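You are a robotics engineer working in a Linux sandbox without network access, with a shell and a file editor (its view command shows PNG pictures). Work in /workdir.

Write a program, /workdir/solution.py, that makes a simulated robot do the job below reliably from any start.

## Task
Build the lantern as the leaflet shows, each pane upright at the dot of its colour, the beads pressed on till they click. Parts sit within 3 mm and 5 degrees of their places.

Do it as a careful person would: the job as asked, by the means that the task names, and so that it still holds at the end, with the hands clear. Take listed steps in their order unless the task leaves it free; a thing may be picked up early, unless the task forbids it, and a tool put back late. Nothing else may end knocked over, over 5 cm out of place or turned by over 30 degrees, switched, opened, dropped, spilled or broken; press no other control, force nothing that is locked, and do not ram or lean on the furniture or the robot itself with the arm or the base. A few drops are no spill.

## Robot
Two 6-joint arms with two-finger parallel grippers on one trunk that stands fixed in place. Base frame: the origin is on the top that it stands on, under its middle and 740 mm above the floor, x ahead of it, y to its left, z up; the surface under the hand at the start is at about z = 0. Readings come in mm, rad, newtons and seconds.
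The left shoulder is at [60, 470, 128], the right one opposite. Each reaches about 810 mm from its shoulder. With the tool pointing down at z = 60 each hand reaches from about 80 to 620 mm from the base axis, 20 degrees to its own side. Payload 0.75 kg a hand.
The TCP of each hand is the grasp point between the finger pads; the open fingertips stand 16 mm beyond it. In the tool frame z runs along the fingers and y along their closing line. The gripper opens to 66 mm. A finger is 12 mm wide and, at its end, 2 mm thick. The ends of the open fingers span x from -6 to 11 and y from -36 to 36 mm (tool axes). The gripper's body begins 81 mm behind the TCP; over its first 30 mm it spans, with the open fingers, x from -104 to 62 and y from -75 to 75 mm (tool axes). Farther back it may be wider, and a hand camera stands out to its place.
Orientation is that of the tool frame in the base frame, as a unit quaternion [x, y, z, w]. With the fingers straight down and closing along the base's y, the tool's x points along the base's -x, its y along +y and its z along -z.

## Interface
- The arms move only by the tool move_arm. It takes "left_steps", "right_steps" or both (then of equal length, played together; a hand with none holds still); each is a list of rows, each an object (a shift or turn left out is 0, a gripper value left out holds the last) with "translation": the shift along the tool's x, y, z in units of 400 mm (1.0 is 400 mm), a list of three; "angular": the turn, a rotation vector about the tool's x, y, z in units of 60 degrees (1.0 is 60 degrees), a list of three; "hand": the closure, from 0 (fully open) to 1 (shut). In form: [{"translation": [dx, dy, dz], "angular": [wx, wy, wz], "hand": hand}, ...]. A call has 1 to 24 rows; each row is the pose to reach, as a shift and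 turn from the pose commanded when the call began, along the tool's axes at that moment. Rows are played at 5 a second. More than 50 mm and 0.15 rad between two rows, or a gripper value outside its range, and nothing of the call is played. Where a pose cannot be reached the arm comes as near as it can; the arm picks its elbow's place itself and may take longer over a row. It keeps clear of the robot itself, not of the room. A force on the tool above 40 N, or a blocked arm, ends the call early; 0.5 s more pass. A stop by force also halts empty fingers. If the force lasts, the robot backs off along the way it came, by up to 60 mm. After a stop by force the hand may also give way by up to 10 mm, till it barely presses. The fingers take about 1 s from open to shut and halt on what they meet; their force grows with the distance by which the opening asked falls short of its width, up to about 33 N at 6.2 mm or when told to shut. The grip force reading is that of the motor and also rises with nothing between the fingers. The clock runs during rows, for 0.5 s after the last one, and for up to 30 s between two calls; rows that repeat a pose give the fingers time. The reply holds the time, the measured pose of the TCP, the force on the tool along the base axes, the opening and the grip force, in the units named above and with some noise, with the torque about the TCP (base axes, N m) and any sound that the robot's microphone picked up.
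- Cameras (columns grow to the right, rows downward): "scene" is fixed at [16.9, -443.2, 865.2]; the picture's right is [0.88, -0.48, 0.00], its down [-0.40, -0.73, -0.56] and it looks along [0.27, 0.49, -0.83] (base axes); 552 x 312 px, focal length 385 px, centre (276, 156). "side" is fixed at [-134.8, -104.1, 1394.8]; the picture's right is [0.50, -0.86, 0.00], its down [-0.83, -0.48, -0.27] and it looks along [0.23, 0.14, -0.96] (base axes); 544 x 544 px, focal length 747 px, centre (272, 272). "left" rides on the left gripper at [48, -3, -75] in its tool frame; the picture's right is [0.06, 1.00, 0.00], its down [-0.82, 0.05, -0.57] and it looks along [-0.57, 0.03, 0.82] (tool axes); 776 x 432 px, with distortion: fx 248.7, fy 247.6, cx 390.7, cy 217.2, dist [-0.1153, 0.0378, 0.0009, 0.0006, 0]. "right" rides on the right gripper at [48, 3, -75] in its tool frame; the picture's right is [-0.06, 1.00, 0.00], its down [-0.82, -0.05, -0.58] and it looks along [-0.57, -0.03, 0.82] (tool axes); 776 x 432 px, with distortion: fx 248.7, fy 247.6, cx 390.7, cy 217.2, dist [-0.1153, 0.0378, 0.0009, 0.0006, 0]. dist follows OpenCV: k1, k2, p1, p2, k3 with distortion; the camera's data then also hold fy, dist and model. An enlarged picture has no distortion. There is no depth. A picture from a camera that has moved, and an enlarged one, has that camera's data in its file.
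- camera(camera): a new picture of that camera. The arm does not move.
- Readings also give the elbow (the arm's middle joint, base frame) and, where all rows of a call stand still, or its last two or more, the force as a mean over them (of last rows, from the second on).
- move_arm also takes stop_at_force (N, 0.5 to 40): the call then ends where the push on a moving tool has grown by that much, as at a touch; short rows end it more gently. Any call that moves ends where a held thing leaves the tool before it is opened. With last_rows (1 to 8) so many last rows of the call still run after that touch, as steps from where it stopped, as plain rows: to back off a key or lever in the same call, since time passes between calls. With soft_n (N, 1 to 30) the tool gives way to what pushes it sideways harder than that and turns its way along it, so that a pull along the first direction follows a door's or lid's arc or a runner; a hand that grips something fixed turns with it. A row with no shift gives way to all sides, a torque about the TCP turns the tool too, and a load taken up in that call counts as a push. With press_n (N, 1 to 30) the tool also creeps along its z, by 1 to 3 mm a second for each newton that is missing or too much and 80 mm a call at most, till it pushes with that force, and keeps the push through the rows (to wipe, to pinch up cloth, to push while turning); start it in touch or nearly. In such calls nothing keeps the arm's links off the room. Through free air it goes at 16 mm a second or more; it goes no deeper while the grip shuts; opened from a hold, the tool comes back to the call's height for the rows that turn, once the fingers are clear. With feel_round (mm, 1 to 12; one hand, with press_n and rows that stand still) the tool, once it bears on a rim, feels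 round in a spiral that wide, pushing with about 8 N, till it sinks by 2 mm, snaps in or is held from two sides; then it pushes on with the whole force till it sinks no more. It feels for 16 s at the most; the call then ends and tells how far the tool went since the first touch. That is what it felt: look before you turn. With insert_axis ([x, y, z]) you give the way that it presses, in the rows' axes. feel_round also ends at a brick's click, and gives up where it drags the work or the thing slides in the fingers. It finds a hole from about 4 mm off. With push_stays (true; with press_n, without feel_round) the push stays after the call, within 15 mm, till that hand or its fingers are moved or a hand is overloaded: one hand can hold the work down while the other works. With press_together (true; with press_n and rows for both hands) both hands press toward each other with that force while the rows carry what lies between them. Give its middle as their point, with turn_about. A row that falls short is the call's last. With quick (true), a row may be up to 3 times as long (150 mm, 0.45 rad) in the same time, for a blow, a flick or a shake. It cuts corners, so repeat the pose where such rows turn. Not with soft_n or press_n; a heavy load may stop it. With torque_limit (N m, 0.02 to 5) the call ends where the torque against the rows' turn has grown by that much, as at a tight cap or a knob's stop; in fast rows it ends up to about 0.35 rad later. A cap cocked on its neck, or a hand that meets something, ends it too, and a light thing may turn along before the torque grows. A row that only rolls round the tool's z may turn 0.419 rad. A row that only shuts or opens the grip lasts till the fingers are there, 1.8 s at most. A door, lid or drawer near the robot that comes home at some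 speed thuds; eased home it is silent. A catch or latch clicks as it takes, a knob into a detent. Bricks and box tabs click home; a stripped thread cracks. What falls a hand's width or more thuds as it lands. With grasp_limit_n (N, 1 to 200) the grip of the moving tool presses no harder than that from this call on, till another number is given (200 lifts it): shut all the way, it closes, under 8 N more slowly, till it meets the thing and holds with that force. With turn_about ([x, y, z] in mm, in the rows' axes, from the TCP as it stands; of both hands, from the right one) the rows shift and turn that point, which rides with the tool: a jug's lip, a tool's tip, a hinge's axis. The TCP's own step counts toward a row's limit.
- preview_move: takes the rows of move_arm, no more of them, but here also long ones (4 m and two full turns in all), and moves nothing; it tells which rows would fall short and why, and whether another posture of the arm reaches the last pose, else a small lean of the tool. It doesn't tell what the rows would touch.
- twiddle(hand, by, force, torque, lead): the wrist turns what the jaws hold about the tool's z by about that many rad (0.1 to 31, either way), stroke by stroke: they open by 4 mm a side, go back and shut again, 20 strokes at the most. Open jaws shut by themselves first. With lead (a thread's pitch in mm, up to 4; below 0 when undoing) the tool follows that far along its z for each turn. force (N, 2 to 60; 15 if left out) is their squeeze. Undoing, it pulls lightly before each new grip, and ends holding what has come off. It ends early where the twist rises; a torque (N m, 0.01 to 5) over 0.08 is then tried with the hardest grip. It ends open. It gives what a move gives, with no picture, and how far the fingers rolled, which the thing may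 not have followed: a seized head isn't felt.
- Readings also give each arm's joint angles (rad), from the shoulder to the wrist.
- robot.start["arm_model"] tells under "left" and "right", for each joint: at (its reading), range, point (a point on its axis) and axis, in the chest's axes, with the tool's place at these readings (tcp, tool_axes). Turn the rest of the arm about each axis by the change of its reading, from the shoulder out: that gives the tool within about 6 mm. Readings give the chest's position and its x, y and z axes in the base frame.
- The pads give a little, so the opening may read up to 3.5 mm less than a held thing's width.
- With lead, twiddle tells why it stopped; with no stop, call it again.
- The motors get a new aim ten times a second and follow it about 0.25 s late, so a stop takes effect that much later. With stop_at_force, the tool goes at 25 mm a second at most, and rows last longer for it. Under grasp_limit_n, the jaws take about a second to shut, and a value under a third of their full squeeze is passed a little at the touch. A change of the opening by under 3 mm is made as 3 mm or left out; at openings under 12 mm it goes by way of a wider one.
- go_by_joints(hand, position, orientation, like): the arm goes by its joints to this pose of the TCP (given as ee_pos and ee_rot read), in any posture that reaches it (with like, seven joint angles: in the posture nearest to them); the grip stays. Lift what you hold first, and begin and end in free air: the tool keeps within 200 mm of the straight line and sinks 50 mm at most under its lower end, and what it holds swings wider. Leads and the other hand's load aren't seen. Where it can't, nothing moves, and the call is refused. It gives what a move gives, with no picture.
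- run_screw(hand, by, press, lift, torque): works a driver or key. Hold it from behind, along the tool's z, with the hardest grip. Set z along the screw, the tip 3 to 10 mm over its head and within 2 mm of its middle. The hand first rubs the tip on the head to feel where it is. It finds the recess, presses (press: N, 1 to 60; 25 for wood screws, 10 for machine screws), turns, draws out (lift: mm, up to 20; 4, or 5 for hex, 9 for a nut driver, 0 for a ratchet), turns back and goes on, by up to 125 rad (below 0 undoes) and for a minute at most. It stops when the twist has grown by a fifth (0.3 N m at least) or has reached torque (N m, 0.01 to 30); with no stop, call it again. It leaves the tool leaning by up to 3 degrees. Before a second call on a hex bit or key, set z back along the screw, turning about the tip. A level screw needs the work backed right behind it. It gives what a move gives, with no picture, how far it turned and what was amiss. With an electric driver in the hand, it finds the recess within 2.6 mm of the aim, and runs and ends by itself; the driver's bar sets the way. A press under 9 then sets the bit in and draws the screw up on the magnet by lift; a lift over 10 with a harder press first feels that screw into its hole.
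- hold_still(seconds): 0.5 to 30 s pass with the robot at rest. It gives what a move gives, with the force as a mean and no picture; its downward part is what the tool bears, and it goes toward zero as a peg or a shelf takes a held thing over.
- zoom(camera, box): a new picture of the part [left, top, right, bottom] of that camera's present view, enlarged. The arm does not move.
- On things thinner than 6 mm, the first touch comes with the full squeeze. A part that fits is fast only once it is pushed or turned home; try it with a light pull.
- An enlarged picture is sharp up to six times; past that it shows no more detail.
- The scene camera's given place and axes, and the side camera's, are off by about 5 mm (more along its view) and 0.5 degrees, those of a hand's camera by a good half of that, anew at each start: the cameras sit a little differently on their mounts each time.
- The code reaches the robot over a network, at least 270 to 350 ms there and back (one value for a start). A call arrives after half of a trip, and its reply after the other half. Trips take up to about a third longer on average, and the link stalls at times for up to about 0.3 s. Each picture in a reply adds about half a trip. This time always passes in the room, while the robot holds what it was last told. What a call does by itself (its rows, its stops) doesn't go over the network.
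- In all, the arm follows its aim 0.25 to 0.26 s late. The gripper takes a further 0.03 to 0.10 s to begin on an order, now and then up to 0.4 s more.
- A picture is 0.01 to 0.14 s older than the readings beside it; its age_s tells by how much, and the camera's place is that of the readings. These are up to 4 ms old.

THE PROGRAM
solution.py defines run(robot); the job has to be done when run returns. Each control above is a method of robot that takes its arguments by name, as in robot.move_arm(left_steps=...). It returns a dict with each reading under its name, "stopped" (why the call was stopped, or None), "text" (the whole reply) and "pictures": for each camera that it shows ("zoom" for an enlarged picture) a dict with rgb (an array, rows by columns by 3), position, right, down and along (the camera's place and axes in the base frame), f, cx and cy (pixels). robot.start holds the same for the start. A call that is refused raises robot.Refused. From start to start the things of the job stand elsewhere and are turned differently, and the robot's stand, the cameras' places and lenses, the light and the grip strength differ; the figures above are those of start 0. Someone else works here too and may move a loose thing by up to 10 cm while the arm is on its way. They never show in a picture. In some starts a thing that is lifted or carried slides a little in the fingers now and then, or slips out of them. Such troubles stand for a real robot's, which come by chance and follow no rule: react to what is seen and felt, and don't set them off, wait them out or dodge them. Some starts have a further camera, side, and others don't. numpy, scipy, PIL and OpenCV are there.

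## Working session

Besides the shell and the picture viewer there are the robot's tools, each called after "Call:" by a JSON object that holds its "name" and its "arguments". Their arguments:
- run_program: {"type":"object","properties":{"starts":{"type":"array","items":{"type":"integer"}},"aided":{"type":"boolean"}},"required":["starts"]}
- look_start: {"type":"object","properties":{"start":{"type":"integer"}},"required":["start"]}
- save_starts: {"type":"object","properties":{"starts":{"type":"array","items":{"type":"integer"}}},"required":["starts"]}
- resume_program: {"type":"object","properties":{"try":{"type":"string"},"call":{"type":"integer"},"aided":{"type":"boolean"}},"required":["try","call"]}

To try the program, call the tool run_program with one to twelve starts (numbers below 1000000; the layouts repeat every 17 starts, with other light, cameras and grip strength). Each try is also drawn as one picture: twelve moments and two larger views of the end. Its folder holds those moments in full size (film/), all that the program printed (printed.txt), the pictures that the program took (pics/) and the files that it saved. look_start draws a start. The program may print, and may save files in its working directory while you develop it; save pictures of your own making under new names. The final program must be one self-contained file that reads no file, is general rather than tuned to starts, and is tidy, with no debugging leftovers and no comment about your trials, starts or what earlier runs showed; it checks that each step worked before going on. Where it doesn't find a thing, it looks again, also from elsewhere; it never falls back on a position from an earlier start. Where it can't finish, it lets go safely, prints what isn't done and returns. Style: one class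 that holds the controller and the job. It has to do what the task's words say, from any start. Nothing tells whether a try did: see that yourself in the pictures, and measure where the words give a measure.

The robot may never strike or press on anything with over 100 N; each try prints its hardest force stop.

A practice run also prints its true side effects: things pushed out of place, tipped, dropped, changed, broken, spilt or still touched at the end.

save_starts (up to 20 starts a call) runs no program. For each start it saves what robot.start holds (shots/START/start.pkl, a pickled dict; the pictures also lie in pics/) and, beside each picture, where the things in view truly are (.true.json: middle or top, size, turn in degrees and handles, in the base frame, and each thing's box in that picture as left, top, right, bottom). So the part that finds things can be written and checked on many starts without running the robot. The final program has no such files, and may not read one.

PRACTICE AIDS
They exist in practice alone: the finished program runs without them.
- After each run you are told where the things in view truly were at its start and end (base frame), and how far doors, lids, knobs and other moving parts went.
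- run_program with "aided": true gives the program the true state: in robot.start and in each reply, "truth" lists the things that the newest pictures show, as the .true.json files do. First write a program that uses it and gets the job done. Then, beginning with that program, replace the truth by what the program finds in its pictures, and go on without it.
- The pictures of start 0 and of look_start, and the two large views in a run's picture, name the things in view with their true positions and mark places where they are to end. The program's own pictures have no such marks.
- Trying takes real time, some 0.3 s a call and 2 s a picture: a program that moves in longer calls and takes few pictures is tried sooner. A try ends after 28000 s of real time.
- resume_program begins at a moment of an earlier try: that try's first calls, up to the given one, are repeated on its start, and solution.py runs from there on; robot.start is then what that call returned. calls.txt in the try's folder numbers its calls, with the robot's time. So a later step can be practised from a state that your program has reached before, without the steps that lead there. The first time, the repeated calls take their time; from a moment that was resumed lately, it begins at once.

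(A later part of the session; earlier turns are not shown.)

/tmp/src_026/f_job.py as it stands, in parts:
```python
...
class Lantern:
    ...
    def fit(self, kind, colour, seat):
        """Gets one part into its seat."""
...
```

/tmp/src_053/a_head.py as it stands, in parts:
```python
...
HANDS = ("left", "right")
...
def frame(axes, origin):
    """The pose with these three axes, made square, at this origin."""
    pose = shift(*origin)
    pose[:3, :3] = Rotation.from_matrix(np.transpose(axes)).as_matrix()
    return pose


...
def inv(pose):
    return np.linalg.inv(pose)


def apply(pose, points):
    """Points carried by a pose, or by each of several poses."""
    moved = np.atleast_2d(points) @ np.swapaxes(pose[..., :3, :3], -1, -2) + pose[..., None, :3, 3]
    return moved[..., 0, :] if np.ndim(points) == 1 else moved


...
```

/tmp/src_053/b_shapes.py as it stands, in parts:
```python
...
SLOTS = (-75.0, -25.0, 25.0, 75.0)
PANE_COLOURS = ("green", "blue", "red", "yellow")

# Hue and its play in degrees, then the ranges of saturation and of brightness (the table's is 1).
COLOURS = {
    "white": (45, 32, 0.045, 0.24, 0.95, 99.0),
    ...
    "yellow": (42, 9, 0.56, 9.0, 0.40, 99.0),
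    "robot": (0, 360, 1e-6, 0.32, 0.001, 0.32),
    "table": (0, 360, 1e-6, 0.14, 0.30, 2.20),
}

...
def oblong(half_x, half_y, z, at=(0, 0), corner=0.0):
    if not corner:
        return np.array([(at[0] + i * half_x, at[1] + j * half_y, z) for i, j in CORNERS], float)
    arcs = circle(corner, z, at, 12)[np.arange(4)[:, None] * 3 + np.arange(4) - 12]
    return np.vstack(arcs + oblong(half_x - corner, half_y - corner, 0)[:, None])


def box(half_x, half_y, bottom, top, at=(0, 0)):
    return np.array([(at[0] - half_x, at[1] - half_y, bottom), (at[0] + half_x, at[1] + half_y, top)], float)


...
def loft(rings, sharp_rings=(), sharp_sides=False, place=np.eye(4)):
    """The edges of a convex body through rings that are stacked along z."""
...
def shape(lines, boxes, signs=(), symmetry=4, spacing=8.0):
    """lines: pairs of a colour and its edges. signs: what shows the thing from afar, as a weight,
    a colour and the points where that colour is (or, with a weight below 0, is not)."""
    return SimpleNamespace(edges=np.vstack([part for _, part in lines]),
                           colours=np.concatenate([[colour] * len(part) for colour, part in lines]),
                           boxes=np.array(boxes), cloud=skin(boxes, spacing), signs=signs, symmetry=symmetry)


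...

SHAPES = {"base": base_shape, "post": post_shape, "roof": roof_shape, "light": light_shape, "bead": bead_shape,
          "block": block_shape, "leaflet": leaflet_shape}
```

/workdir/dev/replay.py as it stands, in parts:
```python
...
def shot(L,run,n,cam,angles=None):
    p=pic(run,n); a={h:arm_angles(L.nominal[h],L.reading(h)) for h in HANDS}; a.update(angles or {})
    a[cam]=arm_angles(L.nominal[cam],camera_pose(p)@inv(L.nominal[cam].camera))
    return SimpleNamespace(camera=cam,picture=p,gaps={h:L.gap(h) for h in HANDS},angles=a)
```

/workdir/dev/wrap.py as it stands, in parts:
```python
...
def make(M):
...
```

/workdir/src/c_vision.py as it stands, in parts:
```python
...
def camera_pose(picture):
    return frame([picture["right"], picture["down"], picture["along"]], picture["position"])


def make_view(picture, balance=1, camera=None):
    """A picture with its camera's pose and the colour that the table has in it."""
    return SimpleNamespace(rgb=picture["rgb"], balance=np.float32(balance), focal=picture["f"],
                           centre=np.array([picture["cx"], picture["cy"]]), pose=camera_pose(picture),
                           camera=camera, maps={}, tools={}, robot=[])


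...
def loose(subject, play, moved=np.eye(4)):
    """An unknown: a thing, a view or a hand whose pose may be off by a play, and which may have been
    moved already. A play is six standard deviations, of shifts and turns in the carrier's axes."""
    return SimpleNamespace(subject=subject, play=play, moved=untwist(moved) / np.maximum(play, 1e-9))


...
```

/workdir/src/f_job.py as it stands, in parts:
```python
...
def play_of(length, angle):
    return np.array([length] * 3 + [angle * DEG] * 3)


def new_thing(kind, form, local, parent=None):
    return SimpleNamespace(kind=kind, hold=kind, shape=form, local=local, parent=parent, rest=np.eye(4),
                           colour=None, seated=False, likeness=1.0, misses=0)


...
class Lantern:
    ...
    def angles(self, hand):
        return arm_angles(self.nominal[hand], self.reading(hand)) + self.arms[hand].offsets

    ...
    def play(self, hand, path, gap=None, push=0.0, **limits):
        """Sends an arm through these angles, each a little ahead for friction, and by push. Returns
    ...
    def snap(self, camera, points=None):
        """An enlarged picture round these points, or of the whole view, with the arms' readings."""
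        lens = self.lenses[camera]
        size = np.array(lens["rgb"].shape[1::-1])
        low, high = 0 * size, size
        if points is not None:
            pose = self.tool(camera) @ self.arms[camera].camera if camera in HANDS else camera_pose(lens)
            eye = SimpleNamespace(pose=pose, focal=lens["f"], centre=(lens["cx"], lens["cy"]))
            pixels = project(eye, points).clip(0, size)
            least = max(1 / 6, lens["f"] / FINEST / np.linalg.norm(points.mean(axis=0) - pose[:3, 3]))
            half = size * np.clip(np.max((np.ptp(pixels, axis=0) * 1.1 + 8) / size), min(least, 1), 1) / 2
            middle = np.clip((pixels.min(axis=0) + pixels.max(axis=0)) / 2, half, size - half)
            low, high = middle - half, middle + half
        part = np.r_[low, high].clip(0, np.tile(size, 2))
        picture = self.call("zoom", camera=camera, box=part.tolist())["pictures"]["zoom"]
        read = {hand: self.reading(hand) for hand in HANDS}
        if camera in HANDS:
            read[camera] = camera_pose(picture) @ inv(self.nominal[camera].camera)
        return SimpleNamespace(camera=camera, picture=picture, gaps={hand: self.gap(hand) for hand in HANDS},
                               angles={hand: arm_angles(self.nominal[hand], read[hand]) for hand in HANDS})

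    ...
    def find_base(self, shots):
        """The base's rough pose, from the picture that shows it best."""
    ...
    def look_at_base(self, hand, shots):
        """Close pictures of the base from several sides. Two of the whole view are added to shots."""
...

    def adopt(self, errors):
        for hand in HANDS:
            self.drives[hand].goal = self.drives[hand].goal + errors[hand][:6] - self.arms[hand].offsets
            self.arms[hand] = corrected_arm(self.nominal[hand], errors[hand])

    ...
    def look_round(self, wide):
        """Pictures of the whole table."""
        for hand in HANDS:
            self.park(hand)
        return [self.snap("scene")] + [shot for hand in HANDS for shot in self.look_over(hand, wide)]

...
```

```bash
cd /workdir; sed -n 800,1151p src/f_job.py; sed -n 1,127p src/a_head.py
```

```text
                 for t in scene if t.seated and t.kind == "post" and t is not thing]
        shares = refine(views, [part, base] + eyes + wrists + posts, scene, firm=0.25)
        built = np.array([shares[id(t)] for t in scene if rides_on(t, self.base)])
        found = SimpleNamespace(share=shares[id(thing)][0] * (built[:, 0] @ built[:, 1] > 0.4 * built[:, 1].sum()),
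                                count=shares[id(thing)][1], poses=[t.local for t in scene], doubt=doubt,
                                off=arm_angles(arm, own[0].tools[hand]) - angles if own else None)
        for other, local in zip(scene, before):
            other.local = local
        return found

    def measure(self, thing, views, doubts):
        """Finds a part and the base in some views, with growing doubt till the part is seen well.
        What a wider fit hides of the part counts as not found. Returns whether they were found."""
        best, least, count = None, LEAST[thing.kind], 1
        for doubt in doubts:
            found = self.fit_part(thing, views, doubt)
            count = max(found.count, 0.9 * count)
            found.share *= found.count / count
            if found.share > (best.share + 0.12 if best else least):
                best = found
            if best and best.share > least + (0.2 if doubt >= 1 else 0.4):
                break
        if not best:
            return False
        for other, local in zip(self.scene, best.poses):
            other.local = local
        if best.off is not None:
            self.correct(thing.parent, best.off)
            thing.gripped = thing.local if best.doubt >= 1 else thing.gripped
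        return True

    def marks(self):
        """Points that show where the base is."""
        return apply(self.base.local, np.vstack([oblong(PITCH, PITCH, ROD_TIP), oblong(50, 50, DECK)]))

    def mouth(self, seat, thing):
        """Points round the place where a part enters its seat."""
        return apply(self.base.local @ seat, oblong(*thing.shape.boxes[0, 1, :2], ENTRY[thing.kind] + 2))

    def line_up(self, hand, seat):
        """Brings a hand's load over its seat and measures both. Returns the seat, turned as suits."""
        thing = self.load(hand)
        grip = inv(thing.local)
        seat = seat @ ways_round(thing.kind)[self.seat_costs(hand, thing, seat, grip[None])[:, 0].argmin()]
        hover = shift(z=HOVER - seat[2, 3]) @ self.base.local @ seat @ grip
        if not span(arm_angles(self.arms[hand], hover), self.angles(hand)) < 30:
            self.park(OTHER[hand])
            self.go_to(hand, hover)
        along = (self.base.local @ seat)[:3, 0] if thing.kind == "pane" else None
        views = self.watch(hand, thing, np.vstack([self.marks()] + 2 * [self.mouth(seat, thing)]), along)
        if not self.measure(thing, views, (1, 5)):
            raise RuntimeError(f"the {thing.kind} or the base isn't where it should be")
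        return seat

    def steer(self, thing, seat):
        """Where on the base a held part is steered to. A pane follows its posts, which may have turned on
        their rods. The light, held by its flame, is tipped a little to keep the gripper off the rods."""
        if thing.hold == "flame":
            return seat @ twist(np.r_[0, 0, 0, 5 * DEG * np.cross(thing.local[Z, :3], (0, 0, 1))])
        if thing.kind != "pane":
            return seat
        posts, offsets = [t.local for t in self.scene if t.seated and t.kind == "post"], []
        for side in (-1, 1):
            post = min(posts, key=lambda pose: np.linalg.norm(pose[:3, 3] - apply(seat, (side * PITCH, 0, 0))))
            offsets.append(-side * 9.7 * np.clip(post[1, 0], -0.07, 0.07))
        return seat @ shift(y=np.mean(offsets)) @ turn(Z, (offsets[1] - offsets[0]) / 65)

    def over(self, hand, seat, height):
        """The tool's pose that puts its load so high above a seat."""
        thing = self.load(hand)
        return shift(z=height) @ self.base.local @ self.steer(thing, seat) @ inv(thing.local)

    def look_close(self, hand, seat):
        """Measures a hand's load and its seat anew, from where the cameras are. Returns whether it could."""
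        thing = self.load(hand)
        shown = np.vstack(self.mouth(seat, thing) + skin([box(16, 16, -25, 30)], 99)[:, None])
        whole = np.vstack([corners(self.base), corners(thing, self.tools())])
        views = [self.look(OTHER[hand], shown), self.look(hand, whole)]
        return self.measure(thing, views, (0.25, 1, 5))

    def poise(self, hand, seat, height):
        """Lowers a load to a height above its seat till it stands true there. Each time it first
        swings a little aside, so that the joints come the same way and miss by the same. Returns
        whether nothing stopped it."""
        thing, pose = self.load(hand), self.over(hand, seat, height)
        marks = apply(thing.local, oblong(*thing.shape.boxes[0, 1, :2] / 2, 0))
        path = arm_angles(self.arms[hand], shift(z=np.array([6, 7, 7, 6, 4, 2, 0, 0])) @ pose)
        path[1:3] += (0.005, 0, 0, 0.005, 0, 0.008)
        for count in range(6):
            if not self.play(hand, path):
                return False
            miss = np.linalg.norm(apply(self.tool(hand) - pose, marks) * (1, 1, 0.4), axis=1).max()
            self.note(hand, seat, f"poise {miss:.1f}")
            if miss < 0.6 + 0.12 * count:
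                break
            self.make_up(hand, pose, 0.8 if miss > 2.5 else 0.35)
        return True

    def sink(self, hand, pose, foot, end, most, stride):
        """Lowers the tool by strides to a height above a pose, or till something snaps. Where it
        sticks, it pushes straight down at its point foot, harder each time, with so many N at most.
        Returns the height that it got to."""
        arm, drive, snaps, force = self.arms[hand], self.drives[hand], self.snaps, 0
        height = self.tool(hand)[2, 3] - pose[2, 3]
        while height > end + 1.2 and force <= most and self.snaps == snaps:
            aim = height - 1.5 if force else max(height - stride, end - 1.5)
            drive.goal = arm_angles(arm, shift(z=height) @ pose)
            push = force * push_lead(arm, drive.goal, foot)
            going = self.slide(hand, shift(z=aim) @ pose, min(stride / 3, 2.5), push)
            before, height = height, self.tool(hand)[2, 3] - pose[2, 3]
            self.note(hand, pose, f"sink {aim:.1f} {force}", foot)
            if not going:
                return height
            if abs(height - aim) < 2.5:
                self.make_up(hand, shift(z=height) @ pose, 0.3)
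            force = 0 if height < before - min(stride / 2 + force / 10, 3) else force + 5
        drive.goal = arm_angles(arm, shift(z=height) @ pose)
        self.play(hand, [drive.goal] * 2)
        self.note(hand, pose, "eased", foot)
        return height

    def lower(self, hand, seat, end, most, stride=4):
        return self.sink(hand, self.over(hand, seat, 0), self.load(hand).local[:3, 3], end, most, stride)

    def touch(self, hand, seat):
        """Lowers a load a little way into its seat, or onto the rim. Returns the height that it got to."""
        kind = self.load(hand).kind
        if not self.poise(hand, seat, ENTRY[kind] + 2.5):
            return np.inf
        return self.lower(hand, seat, 2.5 if kind == "light" else ENTRY[kind] - 6.5, TOUCH[kind])

    def tip_in(self, hand, seat):
        """Sets the light on its ring tipped, with its low edge well inside, draws that edge against the
        ring and rights the light there. Returns the height that it got to."""
        thing = self.load(hand)
        axis, grips = unit(thing.local[Y, :3] * (1, 1, 0)), inv(thing.local)[None]
        tip = min((twist(np.r_[0, 0, 0, angle * DEG * axis]) for angle in (7, -7)),
                  key=lambda tip: self.seat_costs(hand, thing, seat @ tip, grips)[0, 0])
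        downhill, tip = unit(tip[:2, Z]), tip @ inv(self.steer(thing, np.eye(4)))
        height, against = self.touch(hand, seat @ shift(*-1.5 * downhill) @ tip), seat @ shift(*2 * downhill)
        if height < 7 and all(self.slide(hand, self.over(hand, pose, 1), 2) for pose in (against @ tip, against)):
            self.note(hand, seat, f"tipped {downhill}")
            return self.lower(hand, against, -1, 0)
        return max(height, 7)

    def enter(self, hand, seat):
        """Gets a load started into its seat, by light touches along a spiral from its middle. Returns
        whether it is."""
        thing, snaps, phase = self.load(hand), self.snaps, self.rng.uniform(0, 2 * np.pi)
        entry = ENTRY[thing.kind]
        inside = entry - {"light": 1.6, "bead": 4.6}.get(thing.kind, 3.5)
        self.slide(hand, self.over(hand, seat, entry + 10), 4)
        for count in range(7):
            aim = seat @ shift(*apply(turn(Z, phase + 2.4 * count), (0.27 * count, 0, 0)))
            if not self.look_close(hand, seat):
                return False
            height = self.tip_in(hand, aim) if thing.kind == "light" else self.touch(hand, aim)
            if self.snaps > snaps or height == np.inf:
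                return self.snaps > snaps
            if height < inside:
                if not self.look_close(hand, seat):
                    return self.snaps > snaps
                x, y, z = apply(self.tool(hand) - self.over(hand, seat, 0), thing.local[:3, 3])
                if z < inside + 0.5 and np.hypot(x, y) < 4:
                    return True
            self.slide(hand, self.over(hand, aim, entry + 8), 3)
        return False

    def push_home(self, hand, seat):
        """Gets a load into its seat from above. Returns whether it may be let go."""
        thing, snaps = self.load(hand), self.snaps
        cost = self.seat_costs(hand, thing, self.steer(thing, seat), inv(thing.local)[None])[0, 0]
        if not (np.isfinite(cost) and self.enter(hand, seat)):
            return False
        if thing.kind == "bead":
            if self.snaps == snaps:
                self.lower(hand, seat, -5.5, 30)
            return True
        height = self.lower(hand, seat, 1.0, 15, 12)
        return height < LOOSE[thing.kind] and self.lower(hand, seat, min(height, 2) - 2, 0) < LOOSE[thing.kind]

    def insert(self, hand, step):
        """Puts a hand's load into its seat and lets go, or else lifts it out again."""
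        thing, seat = self.load(hand), self.line_up(hand, step.seat)
        step.snaps, top = self.snaps, self.tool(hand)[2, 3]
        try:
            if self.push_home(hand, seat) or not self.holds(hand, thing):
                step.thing, step.hand, step.seat, thing.seated = thing, hand, seat, True
                self.let_go(hand, self.base)
        finally:
            if self.load(hand):
                thing.misses += 1
                self.slide(hand, shift(z=top - self.tool(hand)[2, 3]) @ self.tool(hand), 4)

    def press_top(self, hand, bead):
        """Presses a bead that sits on its rod with the shut fingers, which lean as when they held it."""
        pose, tips = pose_of(bead) @ inv(bead.gripped), np.array([(x, bead.gripped[1, 3], 16) for x in (-4, 5)])
        tip = tips[apply(pose, tips)[:, 2].argmin()]
        pose = shift(*apply(pose_of(bead), (0, 0, 18)) - apply(pose, tip)) @ pose
        self.go_to(hand, shift(z=35) @ pose, 0)
        if self.settle(hand, shift(z=6) @ pose, 1.5, 4):
            self.sink(hand, pose, tip, -12, 35, 4)
        self.slide(hand, shift(z=35) @ pose)

    def inspect(self, step):
        """Finds a part that has been let go at its seat, from new places if need be."""
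        thing = step.thing
        for attempt in range(3):
            if attempt == 2:
                self.look_again()
            thing.local, points = step.seat, self.marks()
            shown = np.vstack([points, corners(thing)])
            views = self.watch(step.hand, thing, points) if attempt else [self.look(hand, shown) for hand in HANDS]
            if self.measure(thing, views, (1, 5) if attempt else (1,)):
                return
        self.scene, step.thing = [t for t in self.scene if t is not thing], None
        raise RuntimeError(f"the {thing.kind} isn't seen at its place")

    def check(self, step):
        """Whether a part that has been let go sits right. A bead that hasn't snapped is pressed."""
        thing = step.thing
        for presses in range(4):
            self.inspect(step)
            middle = thing.shape.boxes[0].mean(axis=0)
            off, lean = apply(thing.local - step.seat, middle), np.linalg.norm(thing.local[:2, 2])
            snapped = thing.kind == "bead" and self.snaps > step.snaps
            self.note(None, None, f"check {off} {lean / DEG:.1f} {snapped}")
            if not snapped and (np.hypot(*off[:2]) > 3 or off[2] > 3 + 3 * (thing.kind == "bead") or lean > 4 * DEG):
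                step.thing, thing.seated = None, False
                return False
            if thing.kind != "bead" or (snapped and presses) or (off[2] < 0.8 and (snapped or presses > 1)):
                thing.local = shift(*step.seat[:3, 3]) if thing.kind == "post" else step.seat
                return True
            self.press_top(step.hand, thing)
        raise RuntimeError("a bead doesn't snap on")

    def set_down(self, hand, spot):
        """Stands a hand's load on the table."""
        thing = self.load(hand)
        grip = inv(thing.local)
        spot = spot @ ways_round(thing.kind)[self.table_costs(hand, thing, spot, grip[None])[:, 0].argmin()]
        self.park(OTHER[hand])
        self.go_to(hand, shift(z=LIFT) @ spot @ grip)
        self.slide(hand, shift(z=-2) @ spot @ grip, 4)
        self.let_go(hand, None)
        thing.local = shift(*(thing.local - spot)[:2, 3]) @ spot

    def hand_over(self, hand, spot, taking):
        """Passes a hand's load to the other one."""
        thing, taker = self.load(hand), OTHER[hand]
        self.park(taker)
        self.go_to(hand, spot @ inv(thing.local))
        views = self.watch(hand, thing, np.zeros((0, 3)), spot[:3, Y])
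        if not self.locate(thing, views, play_of(2.5, 2.5)):
            raise RuntimeError(f"the {thing.kind} isn't seen in the hand")
        self.go_to(taker, pose_of(thing, self.tools()) @ taking @ shift(z=-BACK), GRIPS[thing.hold].opening)
        self.locate(thing, [self.look(taker, corners(thing, self.tools()))], play_of(1, 0.5))
        self.close_on(taker, thing, taking)
        self.set_gap(hand, GRIPS[thing.hold].opening)
        self.slide(hand, self.tool(hand) @ shift(z=-BACK))

    def fetch(self, step):
        """Picks up a part for a step. Returns the hand that holds it."""
        alike = [t for t in self.scene if t.kind == step.kind and t.colour == step.colour]
        spare = sorted((t for t in alike if not t.seated), key=lambda t: -t.likeness)
        needed = STOCK.get(step.kind, 1) - sum(t.seated for t in alike)
        spare = [t for t in spare if t.parent is self.base] or spare[:needed]
        if not spare:
            raise RuntimeError(f"a {step.kind} is missing")
        thing, hand, grip = self.choose(spare, step.seat)
        self.take(hand, thing, grip)
        return hand

    def advance(self, step):
        """Takes a part one stage nearer to its seat."""
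        hand = next((hand for hand in HANDS if self.load(hand)), None) or self.fetch(step)
        thing = self.load(hand)
        if not self.holds(hand, thing):
            raise RuntimeError(f"the {thing.kind} has left the fingers")
        way = self.way_on(hand, thing, inv(thing.local)[None], np.zeros(1), step.seat)
        if not np.isfinite(way.cost):
            raise RuntimeError(f"the {thing.kind} can't be brought to its place as it is held")
        if way.spot is None:
            self.insert(hand, step)
        elif way.taking is None:
            self.set_down(hand, way.spot)
        else:
            self.hand_over(hand, way.spot, way.taking)

    def recover(self):
        """After trouble: forgets what has left the fingers, and looks where everything is."""
        for hand in HANDS:
            if self.load(hand):
                self.load(hand).misses += 1
                if not self.shut_on(hand, self.load(hand)):
                    self.scene = [t for t in self.scene if t.parent != hand]
        self.look_again()

    def do(self, step):
        """Gets one part into its seat and makes sure of it."""
        troubles, lost = 0, False
        for _ in range(16):
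            try:
                if lost:
                    self.recover()
                lost = False
                if step.thing is None:
                    self.advance(step)
                if step.thing is not None and self.check(step):
                    return
            except self.troubles as trouble:
                troubles, lost = troubles + 1, True
                if troubles > 6:
                    raise
                print(f"Looking again, as {trouble}.")
        raise RuntimeError(f"the {step.kind} doesn't go into its place")

    def clear(self, hand):
        """Sets down what a hand still holds, if need be as it hangs in the fingers, and takes the hand away."""
        thing = self.load(hand)
        if thing and self.holds(hand, thing):
            hanging = turn(Y, np.pi) @ thing.local
            hanging[2, 3] -= min(apply(hanging, thing.shape.cloud)[:, 2].min(), -19)
            spots = (spot for thing.rest in (thing.rest, hanging) for spot in self.free_spots(thing)
                     if np.isfinite(self.table_costs(hand, thing, spot, inv(thing.local)[None]).min()))
            if (spot := next(spots, None)) is None:
                raise RuntimeError(f"there is no room to set the {thing.kind} down")
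            self.set_down(hand, spot)
        self.park(hand)

    def build(self):
        """Does the whole job, or as much of it as can be done."""
        left = []
        try:
            self.survey()
            left = self.steps()
            while left:
                self.do(left[0])
                left.pop(0)
            print("The lantern is built.")
        except self.troubles as trouble:
            parts = [f"{step.colour} pane" if step.colour else step.kind for step in left] or ["all parts"]
            print(f"Stopped, as {trouble}. Not fitted: {', '.join(parts)}.")
        for hand in sorted(HANDS, key=lambda hand: self.load(hand) is None):
            try:
                self.clear(hand)
            except self.troubles as trouble:
                print(f"The {hand} hand stays where it is, as {trouble}.")


def run(robot):
    Lantern(robot).build()
"""Builds the lantern of the leaflet with two arms.

Lengths are in mm and angles in rad. Poses are 4 x 4 matrices in a frame that lies on the table
and nearly matches the robot's base frame. A thing's own frame is at the middle of its foot.
"""
import collections
import contextlib
import functools
import itertools
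import re
from types import SimpleNamespace

import cv2
import numpy as np
from scipy.ndimage import gaussian_filter1d
from scipy.optimize import least_squares
from scipy.sparse.csgraph import dijkstra
from scipy.spatial import cKDTree
from scipy.spatial.transform import Rotation

HANDS = ("left", "right")
OTHER = {"left": "right", "right": "left"}
X, Y, Z = 0, 1, 2
DEG = np.pi / 180
QUARTER = np.pi / 2
CORNERS = ((1, 1), (-1, 1), (-1, -1), (1, -1))


# ---------------------------------------------------------------- poses

def shift(x=0.0, y=0.0, z=0.0):
    """The pose (or poses, for arrays) of a plain shift."""
    by = np.stack(np.broadcast_arrays(x, y, z), axis=-1)
    pose = np.tile(np.eye(4), by.shape[:-1] + (1, 1))
    pose[..., :3, 3] = by
    return pose


def turn(axis, angle):
    """The pose (or poses, for an array) of a turn about X, Y or Z."""
    pose = np.tile(np.eye(4), np.shape(angle) + (1, 1))
    i, j = (axis + 1) % 3, (axis + 2) % 3
    pose[..., i, i] = pose[..., j, j] = np.cos(angle)
    pose[..., j, i] = np.sin(angle)
    pose[..., i, j] = -np.sin(angle)
    return pose


def frame(axes, origin):
    """The pose with these three axes, made square, at this origin."""
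    pose = shift(*origin)
    pose[:3, :3] = Rotation.from_matrix(np.transpose(axes)).as_matrix()
    return pose


def twist(six):
    """The pose of a shift and a rotation vector."""
    pose = shift(*six[:3])
    pose[:3, :3] = Rotation.from_rotvec(six[3:]).as_matrix()
    return pose


def untwist(pose):
    return np.r_[pose[:3, 3], Rotation.from_matrix(pose[:3, :3]).as_rotvec()]


def inv(pose):
    return np.linalg.inv(pose)


def apply(pose, points):
    """Points carried by a pose, or by each of several poses."""
    moved = np.atleast_2d(points) @ np.swapaxes(pose[..., :3, :3], -1, -2) + pose[..., None, :3, 3]
    return moved[..., 0, :] if np.ndim(points) == 1 else moved


def unit(vectors):
    return vectors / (np.linalg.norm(vectors, axis=-1, keepdims=True) + 1e-12)


# ---------------------------------------------------------------- arms
# An arm's six angles: bearing, rise of the upper arm, bend of the elbow, roll of the forearm,
# pitch of the wrist and roll of the tool. The elbow is kept up and the wrist pitched down.

def arm_frames(arm, angles):
    """The frames of the upper arm, the forearm and the tool."""
    a = np.moveaxis(np.asarray(angles, float), -1, 0)
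    upper = arm.root @ turn(Z, a[0]) @ turn(Y, -a[1])
    fore = upper @ shift(arm.links[0]) @ turn(Y, -a[2])
    wrist = fore @ shift(arm.links[1]) @ turn(X, a[3]) @ turn(Y, a[4]) @ turn(X, a[5])
    return upper, fore, wrist @ shift(arm.links[2]) @ turn(Y, QUARTER)


def tool_pose(arm, angles):
    return arm_frames(arm, angles)[2]


def arm_angles(arm, poses):
    """The angles that give these tool poses; NaN where they are too far away."""
    first, second, third = arm.links
    wrist = inv(arm.root) @ poses @ turn(Y, -QUARTER) @ shift(-third)
    x, y, z = np.moveaxis(wrist[..., :3, 3], -1, 0)
    with np.errstate(invalid="ignore"):
        bend = -np.arccos((x * x + y * y + z * z - first ** 2 - second ** 2) / (2 * first * second))
    bearing = np.arctan2(y, x)
    rise = np.arctan2(z, np.hypot(x, y)) - np.arctan2(second * np.sin(bend), first + second * np.cos(bend))
    rest = turn(Y, rise + bend) @ turn(Z, -bearing) @ wrist
    return np.stack([bearing, rise, bend, np.arctan2(rest[..., 1, 0], -rest[..., 2, 0]),
                     np.arccos(np.clip(rest[..., 0, 0], -1, 1)),
                     np.arctan2(rest[..., 0, 1], rest[..., 0, 2])], axis=-1)


def nominal_arm(start, hand):
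    """Shoulder, link lengths and ranges from the robot's own model."""
    model = start["arm_model"][hand]
    chest = frame(start["chest axes"], start["chest position"])
    joints = [0, 1, 3, 4, 5, 6]
    shoulder, elbow, wrist, tcp = apply(chest, np.array([model["point"][i] for i in (1, 3, 5)] + [model["tcp"]]))
    arm = SimpleNamespace(root=shift(*shoulder),
                          links=np.linalg.norm([elbow - shoulder, wrist - elbow, tcp - wrist], axis=1))
    angles = arm_angles(arm, chest @ frame(model["tool_axes"], model["tcp"]))
    back = inv(tool_pose(arm, angles))
    axes = np.array([untwist(tool_pose(arm, angles + 0.1 * step) @ back)[3:] for step in np.eye(6)])
    signs = np.sign(np.sum(axes * (np.array(model["axis"])[joints] @ chest[:3, :3].T), axis=1))
    spans = np.array(model["range"])[joints] - np.array(model["at"])[joints, None]
    arm.low, arm.high = np.sort(angles[:, None] + signs[:, None] * spans, axis=1).T
    return arm
```

```bash
cd /workdir; cat dev/wrap.py; cat dev/collect_cal.py; cat /tmp/simorder.py; grep -n "OPEN\b" src/*.py | head -20; sed -n 1,60p src/e_body.py
```

```text
"""Development wrapper: logs, overlays, checkpoints."""
import sys,os,pickle,time,traceback,glob; sys.path[:0]=['/workdir/dev','/workdir']
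import numpy as np, cv2
np.set_printoptions(precision=2,suppress=True,linewidth=200)
cv2.setNumThreads(1)
class Spy:
    def __init__(s,robot,log): s.r=robot; s.n=0; s.start=robot.start; s.Refused=robot.Refused; s.log=log; s.truth=robot.start.get('truth'); s.t=robot.start.get('time',0)
    def __getattr__(s,name):
        def f(**k):
            s.n+=1
            try: r=getattr(s.r,name)(**k)
            except s.Refused as e: s.log('REFUSED',name,e); raise
            s.t=r.get('time',s.t); s.last=r
            if r.get('truth'): s.truth=r['truth']
            extra=[l for l in r['text'].split('\n') if l and not l.startswith(('time','left_','right_','chest','left joints','right joints','stops so far'))]
            if (name not in('zoom','camera') or 'heard' in r['text']) and (extra or r['stopped']): s.log('  NOTE',name,r['stopped'],extra)
            return r
        return f
def make(M):
    class Dev(M.Lantern):
        def __init__(s,robot,state=None):
            s.logf=open('log.txt','w'); spy=Spy(robot,s.log); s.npic=0; s.t0=time.time()
            if state: s.eases={}; s.duds=[]; vars(s).update(pickle.load(open(state,'rb'))); s.robot=spy; spy.n=s.calls; s.troubles=(RuntimeError,robot.Refused)
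            else: M.Lantern.__init__(s,spy)
        def log(s,*a): print(f'[{s.robot.n} {s.robot.t:.0f}s]',*a,file=s.logf,flush=True)
        def save(s,tag):
            s.calls=s.robot.n; pickle.dump({k:v for k,v in vars(s).items() if k not in('robot','logf','t0','troubles','eases')},open(f'ck_{s.calls:04d}_{tag}.pkl','wb')); s.log('CHECKPOINT',tag,f'real {time.time()-s.t0:.0f} cpu {time.process_time():.0f}')
        def draw(s,views,tag,things=None):
            for v in views:
                im=np.clip(v.rgb/v.balance*120,0,255).astype(np.uint8)[...,::-1].copy()
                for t in things or s.scene:
                    l=M.outline(v,t,s.scene+[x for x in things or [] if not any(x is y for y in s.scene)],250)
                    for (x,y),o in zip(l.pixels,l.outer): cv2.circle(im,(int(x),int(y)),1 if o else 0,(0,255,0) if o else (255,0,255),-1)
                s.npic+=1; cv2.putText(im,f'{s.npic} c{s.robot.n} {tag}',(4,18),0,.6,(0,255,255),2); cv2.imwrite(f'v{s.npic:03d}_{tag}.jpg',im)
    def trace(name,show=lambda s,a,r:'',before=None):
        if not hasattr(M.Lantern,name): return
        f=getattr(M.Lantern,name)
        def g(s,*a,**k):
            if before: before(s,a)
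            try: r=f(s,*a,**k)
            except Exception as e:
                if not getattr(e,'seen',0): e.seen=1; s.log('RAISE in',name,repr(e))
                raise
            x=show(s,a,r)
            if x is not None: s.log(name,x)
            return r
        setattr(Dev,name,g)
    import importlib.util
    exec(open('/workdir/dev/traces.py').read(),dict(M=M,trace=trace,np=np,Dev=Dev,pickle=pickle))
    return Dev
def where(M,P): v=M.untwist(P); return f'({v[0]:.1f} {v[1]:.1f} {v[2]:.1f}|{np.degrees(v[3]):.1f} {np.degrees(v[4]):.1f} {np.degrees(v[5]):.1f})'
from recal import *
os.makedirs('/tmp/cals',exist_ok=True)
for run in sys.argv[1:]:
    S=int(run.split('start')[1])
    if not os.path.exists(f'/workdir/shots/{S}'): continue
    L,shots,close=load(run)
    for play in (play_of(8,3.2),play_of(5,1.5),play_of(4,1)):
        pairs=[(s,v) for s in close if (v:=L.sight_base(s,play))]
        sg=[(s.camera,s.angles[s.camera],inv(v.pose)@L.base.local) for s,v in pairs]
        e,L.base.local,m=solve_errors(L.nominal,sg,L.base.local); L.adopt(e)
    T=json.load(open(f'/workdir/shots/{S}/pics/000_scene.true.json'))
    pickle.dump((L.nominal,sg,L.base.local,T),open(f'/tmp/cals/{run}.pkl','wb'))
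    print(run,len(sg),W(L.base.local),m.round(1),flush=True)
import sys; sys.path.insert(0,'/workdir/dev')
from replay import *
marks=np.vstack([oblong(60,60,DECK),oblong(PITCH,PITCH,ROD_TIP)]); rng=np.random.default_rng(0)
def model(N,e,A,order):
    G=N.root@twist(e[6:12])@inv(N.root)
    return G@tool_pose(N,A+e[:6]) if order=='after' else tool_pose(N,arm_angles(N,G@tool_pose(N,A))+e[:6])
for run,e0 in (('054_start136',[.92,.53,-.05,-3.74,3.3,-1.68,11.8,3.1,3.1,-.09,.91,.33]),('054_start142',[.6,.28,-.1,-2.55,1.76,4.13,6.2,1.4,.8,-.32,.23,.22])):
    nom,sg,b,T=pickle.load(open(f'/tmp/cals/{run}.pkl','rb')); N=nom['left']; e0=np.r_[e0,np.zeros(6)]*np.r_[[DEG]*6,1,1,1,[DEG]*3,[1]*6]
    A=np.array([a for h,a,p in sg if h=='left']); seen=apply(inv(model(N,e0,A,'before')@N.camera)@b,marks)
    n=3000; P=shift(rng.uniform(80,480,n),rng.uniform(-100,500,n),rng.uniform(20,140,n))@turn(Z,rng.uniform(-3,3,n))@turn(Y,np.pi+rng.uniform(-.8,.8,n))@turn(Z,np.pi*rng.integers(0,2,n))
    Aw=arm_angles(N,P); Aw=Aw[comfort(N,Aw)>.15]; Tw=model(N,e0,Aw,'before'); ok=np.isfinite(Tw).all((1,2)); Aw,Tw=Aw[ok],Tw[ok]
    for order,loss,tips in (('after','cauchy',0),('after','cauchy',1),('after','linear',1),('before','cauchy',1)):
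        def res(x):
            e=x*ERROR_PLAY; cam=N.camera@twist(e[12:])
            return np.nan_to_num(np.r_[((apply(inv(model(N,e,A,order)@cam)@b,marks)-seen)*(1,1,.4)).ravel()/.25,x,tips*(apply(cam@inv(N.camera),np.array([(4,33,16),(4,-33,16.)]))-[(4,33,16),(4,-33,16)]).ravel()/.1])
        x=least_squares(res,np.zeros(18)).x; x=least_squares(res,x,loss=loss,f_scale=3).x; e=x*ERROR_PLAY
        E=np.nan_to_num((model(N,e,Aw,order)-Tw)[:,:3,3]); R=np.degrees([np.linalg.norm(untwist(m)[3:]) for m in inv(Tw)@model(N,e,Aw,order) if np.isfinite(m).all()])
        print(run,order,loss,tips,'miss',np.sqrt((res(x)[:len(A)*24].reshape(-1,24)**2).sum(1)/8)*.25,'cam',e[12:15],'work mean',E.mean(0),'std',E.std(0),'max',np.abs(E).max(0),'deg',R.mean().round(2),R.max().round(2))
src/e_body.py:6:OPEN = 66.0
src/e_body.py:65:    from_foot = box_distance(apply(inv(tool), np.array([(*arm.root[:2, 3], 20)])), gripper_boxes(OPEN))
src/f_job.py:133:        closure = {} if gap is None else {"hand": 1 - gap / OPEN}
src/f_job.py:358:            few = few[self.clearance(hand, angles[few], None if self.load(hand) else OPEN, obstacles) > ROOM]
src/f_job.py:367:            self.travel(hand, angles[best], None if self.load(hand) else OPEN)
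from d_calib import *
#<<<

# ---------------------------------------------------------------- the robot's own body

OPEN = 66.0
FINGER_CUTS = (16, 7, 0, -7, -14, -21, -28, -36, -46, -79)    # along the tool's z, between a finger's pieces
GRIPPER = np.array([box(22, 75, -100, -79), box(28, 28, -135, -100), box(38, 42, -215, -135),
                    box(38, 24, -145, -88, (-66, 0)), box(21, 9, -92, -66, (43, 0))])
UPPER_ARM = np.array([[(70, -45, -20), (330, 45, 75)]], float)
FOREARM = np.array([[(-25, -40, -28), (325, 40, 28)]], float)
MAST = np.array([box(50, 50, 0, 50), box(32, 32, 50, 105), box(130, 130, 640, 760, (-130, 0))]
                + [box(28, 18, z, z + 60, (22 - 0.32 * z, 0)) for z in range(100, 640, 60)])
FOOT = np.array([box(95, 95, 0, 20), box(66, 66, 20, 85), box(60, 55, 0, 70, (-140, 0))])
FRICTION = np.array([4.5, 10, 6.5, 2.5, 2.5, 4]) / 1000  # what the joints trail behind their aim
STIFFNESS = np.array([290, 290, 290, 95, 95, 95.0])     # N m for a rad
LEVERS = np.array([550, 550, 420, 200, 220, 110.0])     # mm that the hand may move for a rad of each joint


def finger_boxes(gap):
    """The fingers, which grow wider and thicker from their tips back."""
    boxes = []
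    for front, back in itertools.pairwise(FINGER_CUTS):
        behind = 16 - (front + back) / 2
        wide, thick = np.clip(4.7 + 0.31 * behind, 6.5, 25), min(2 + 0.35 * behind, 22)
        boxes += [box(wide, thick / 2, back, front, (0, side * (gap + thick) / 2)) for side in (-1, 1)]
    return np.array(boxes)


def gripper_boxes(gap):
    return np.vstack([finger_boxes(gap), GRIPPER])


@functools.cache
def link_points(gap):
    """Points over the upper arm, the forearm and the gripper, each in its own frame."""
    return skin(UPPER_ARM, 35), skin(FOREARM, 30), np.vstack([skin(finger_boxes(gap), 12), skin(GRIPPER, 16)])


def arm_solids(arm, angles, gap):
    """The links of an arm as pairs of a pose and boxes."""
    return list(zip(arm_frames(arm, angles), (UPPER_ARM, FOREARM, gripper_boxes(gap))))


def box_distance(points, boxes):
    """How far the nearest of some points is from some boxes, for each row of points."""
    points = points[..., None, :]
    beyond = np.maximum(np.maximum(boxes[:, 0] - points, points - boxes[:, 1]), 0)
    return np.linalg.norm(beyond, axis=-1).min(axis=(-1, -2))


def comfort(arm, angles):
    """How far, in rad, postures are from the joints' ends, a stretched elbow, a straight wrist and
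    a wrist above the shoulder. It is below 0 for those that are out of reach or bring the gripper
    near its own arm or foot."""
    _, rise, bend, roll, pitch, _ = np.moveaxis(angles, -1, 0)
    spare = np.min([np.minimum(angles - arm.low, arm.high - angles).min(axis=-1),
                    -0.25 - bend, pitch - 0.2, 2.0 - np.abs(roll), 1.5 - rise - bend / 2], axis=0)
    spare = np.nan_to_num(spare, nan=-1.0)
    fine = spare > 0
```

```bash
cd /workdir; cp -r src /tmp/src_060; python3 - <<'E'
import re
def sub(f,a,b):
    s=open(f).read(); assert s.count(a)==1,(f,a,s.count(a)); open(f,'w').write(s.replace(a,b))
sub('src/e_body.py','OPEN = 66.0\n','')
sub('src/b_shapes.py','''PANE_COLOURS = ("green", "blue", "red", "yellow")
''','''PANE_COLOURS = ("green", "blue", "red", "yellow")
OPEN = 66.0         # between the open fingers
FINGERTIPS = np.array([(3.9, side * OPEN / 2, 16) for side in (-1, 1)])
''')
sub('src/b_shapes.py','''    "robot": (0, 360, 1e-6, 0.32, 0.001, 0.32),
''','''    "robot": (0, 360, 1e-6, 0.32, 0.001, 0.32),
    "finger": (0, 360, 1e-6, 0.45, 0.001, 0.60),
''')
sub('src/b_shapes.py','''SHAPES = {"base"''','''@functools.cache
def fingertips_shape():
    """The tapering ends of the open fingers, in the tool's frame."""
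    lines, boxes = [], []
    for x, y, z in FINGERTIPS:
        back, tip = ((x, y + np.sign(y) * thick / 2) for thick in (13, 1))
        end = loft([oblong(9.2, 6.5, z - 24, back), oblong(4.9, 0.5, z, tip)])
        lines.append(("finger", np.delete(end, slice(4, 8), axis=0)))
        boxes.append(box(9.2, 6.5, z - 24, z, back))
    return shape(lines, boxes)


SHAPES = {"base"''')
sub('src/f_job.py','''            read[camera] = camera_pose(picture) @ inv(self.nominal[camera].camera)
''','''            read[camera][:3, :3] = (camera_pose(picture) @ inv(self.nominal[camera].camera))[:3, :3]
''')
sub('src/f_job.py','''    def adopt(self, errors):
''','''    def sight_fingers(self, shots):
        """Where each hand's camera sees its open fingertips, from its pictures of the whole view."""
        tips, seen = new_thing("fingertips", fingertips_shape(), np.eye(4)), {}
        for hand in HANDS:
            pictures = [shot.picture for shot in shots if shot.camera == hand]
            view = make_view(pictures[0], self.balance[hand])
            view.rgb, view.pose = np.uint8(np.median([p["rgb"] for p in pictures], axis=0)), self.nominal[hand].camera
            if fit([view], loose(view, play_of(3, 0.4)), [tips], (1, 0.5), [tips])[1][id(tips)][0] > 0.75:
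                seen[hand] = apply(inv(view.pose), FINGERTIPS)
        return seen

    def adopt(self, errors):
''')
E
cat > solution.py <<'E'
import sys; sys.path[:0]=['/workdir/src','/workdir/dev']
import f_job as M, wrap as Wr, pickle, numpy as np
def run(robot):
    s=Wr.make(M)(robot)
    for hand in M.HANDS:
        s.play(hand, np.linspace(s.angles(hand), s.angles(hand) + (0, 0.3, 0, 0, 0, 0), 8))
    shots=s.look_round(0); s.base=s.find_base(shots); s.scene=[s.base]
    close=[shot for hand in M.HANDS for shot in s.look_at_base(hand, shots)]
    pickle.dump(dict(shots=shots,close=close,nominal=s.nominal,balance=s.balance,base=s.base.local),open('cal.pkl','wb'))
    print(s.sight_fingers(shots))
E
df -h /workdir | tail -1; cat dev/traces.py | head -60
```

```text
/dev/vda        252G   28G   54G  35% /
from wrap import where
W=lambda P:where(M,P)
def spy(name):
    f=getattr(M,name); f=getattr(f,'orig',f)
    def g(*a,**k): r=f(*a,**k); setattr(M,'last_'+name,r); setattr(M,'args_'+name,a); return r
    g.orig=f; setattr(M,name,g); import c_vision; hasattr(c_vision,name) and setattr(c_vision,name,g)
for n in('seek','refine','solve_errors'): spy(n)
shares=lambda s:' '.join(f'{t.kind[:2]}{int(100*M.last_refine[id(t)][0])}/{M.last_refine[id(t)][1]}' for t in s.scene if M.last_refine[id(t)][1])
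trace('find_base',lambda s,a,r:W(r.local))
trace('calibrate',lambda s,a,r:f'{r} {W(s.base.local)} {s.dots} {M.last_solve_errors[2] if r else 0}')
trace('find',lambda s,a,r:a[0]+' '+' '.join(f'{t.likeness:.2f}@{t.local[0,3]:.0f},{t.local[1,3]:.0f}' for t in r))
trace('find_panes',lambda s,a,r:' '.join(f'{t.colour}:{t.likeness:.2f}' for t in s.scene if t.parent is a[0]))
trace('survey',lambda s,a,r:s.save('survey'))
trace('locate',lambda s,a,r:(s.draw(a[1],'locate_'+a[0].kind),f'{a[0].kind} {r} gain {M.last_seek:.2f} {shares(s)} {W(a[0].local)}')[1])
trace('settle',lambda s,a,r:None if r else f'{r} {a[0]} miss {(s.tool(a[0])-a[1])[:3,3]} lead {np.round(s.drives[a[0]].lead*1000)}')
trace('route',lambda s,a,r:None if len(r)<4 else f'{a[0]} {len(r)} legs')
trace('travel',lambda s,a,r:None)
def note(s,hand,seat,tag,foot=None):
    if hand is None: return s.log('  ',tag)
    P=s.load(hand).local if s.load(hand) else M.shift(*foot)@M.inv(M.shift(*-seat[:3,3])@seat); pose=seat if foot is not None else s.over(hand,seat,0)
    P=M.inv(pose@P)@s.tool(hand)@P; s.log('  ',tag,W(P),'F',*np.round(s.reply[hand+'_wrist_force']).astype(int))
Dev.note=note
trace('choose',lambda s,a,r:f'{r[0].kind} {r[1]} at {W(M.pose_of(r[0]))} tilt {np.degrees(np.arccos(-r[2][2,2])):.0f}')
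trace('close_on',lambda s,a,r:f'gap {s.gap(a[0])} force {s.reply[a[0]+"_gripper_force"]} {W(a[1].local)}')
def fitted(s,a,r): s._f.append(f'{r.doubt}:{int(100*r.share)}'); M.fits.append((r,M.args_refine[0],M.last_refine))
trace('fit_part',fitted)
def chosen(s,a):
    r,v,M.last_refine=next((f for f in M.fits if f[0].poses[0] is s.scene[0].local),M.fits[0]); return v
def before_measure(s,a): s._f=[]; M.fits=[]; s._b=(a[0].local.copy(),s.base.local.copy(),s.tools())
wr=lambda s,t:(s.tool(t.parent)-s._b[2][t.parent])[:3,3].round(1) if t.parent in M.HANDS else ''
trace('measure',lambda s,a,r:(s.draw(chosen(s,a),'measure_'+a[0].kind),f'{r} part {W(a[0].local@M.inv(s._b[0]))} base {W(M.inv(s._b[1])@s.base.local)} wr {wr(s,a[0])} S{int(100*M.last_refine[id(a[0])][0])} {"/".join(s._f) if len(s._f)>1 else ""} {shares(s)} {[round(float(np.degrees(p.local[1,0])),1) for p in s.scene if p.seated and p.kind=="post"]}')[1],before_measure)
trace('take',lambda s,a,r:s.save('took_'+a[1].kind))
trace('line_up',lambda s,a,r:(setattr(s,'lined',(a[0],r)),s.save('lined'),delattr(s,'lined'))[1])
trace('do',lambda s,a,r:s.save('fit_'+a[0].kind))
trace('check',lambda s,a,r:r)
trace('press_top',lambda s,a,r:'')
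trace('enter',lambda s,a,r:r)
trace('clear',lambda s,a,r:None)
trace('hand_over',lambda s,a,r:s.save('handed'))
trace('set_down',lambda s,a,r:s.save('set'))
trace('follow_base',lambda s,a,r:W(s.base.local))
trace('take_stock',lambda s,a,r:(s.draw(a[0],'stock') if not r or s.floor==0 else 0,r)[1])
trace('insert',lambda s,a,r:a[1].thing is not None)
trace('advance',lambda s,a,r:None)
trace('recover',lambda s,a,r:s.save('recovered'),lambda s,a:s.save('trouble'))
trace('find_fallen',lambda s,a,r:f'{r} '+' '.join(f'{t.likeness:.2f}@{W(t.local)}' for t in s.scene[len(s.scene)-r:]))
trace('try_out',lambda s,a,r:f'{r.likeness:.2f} {W(r.local)}' if abs(r.local[2,2])<.5 else None)
```

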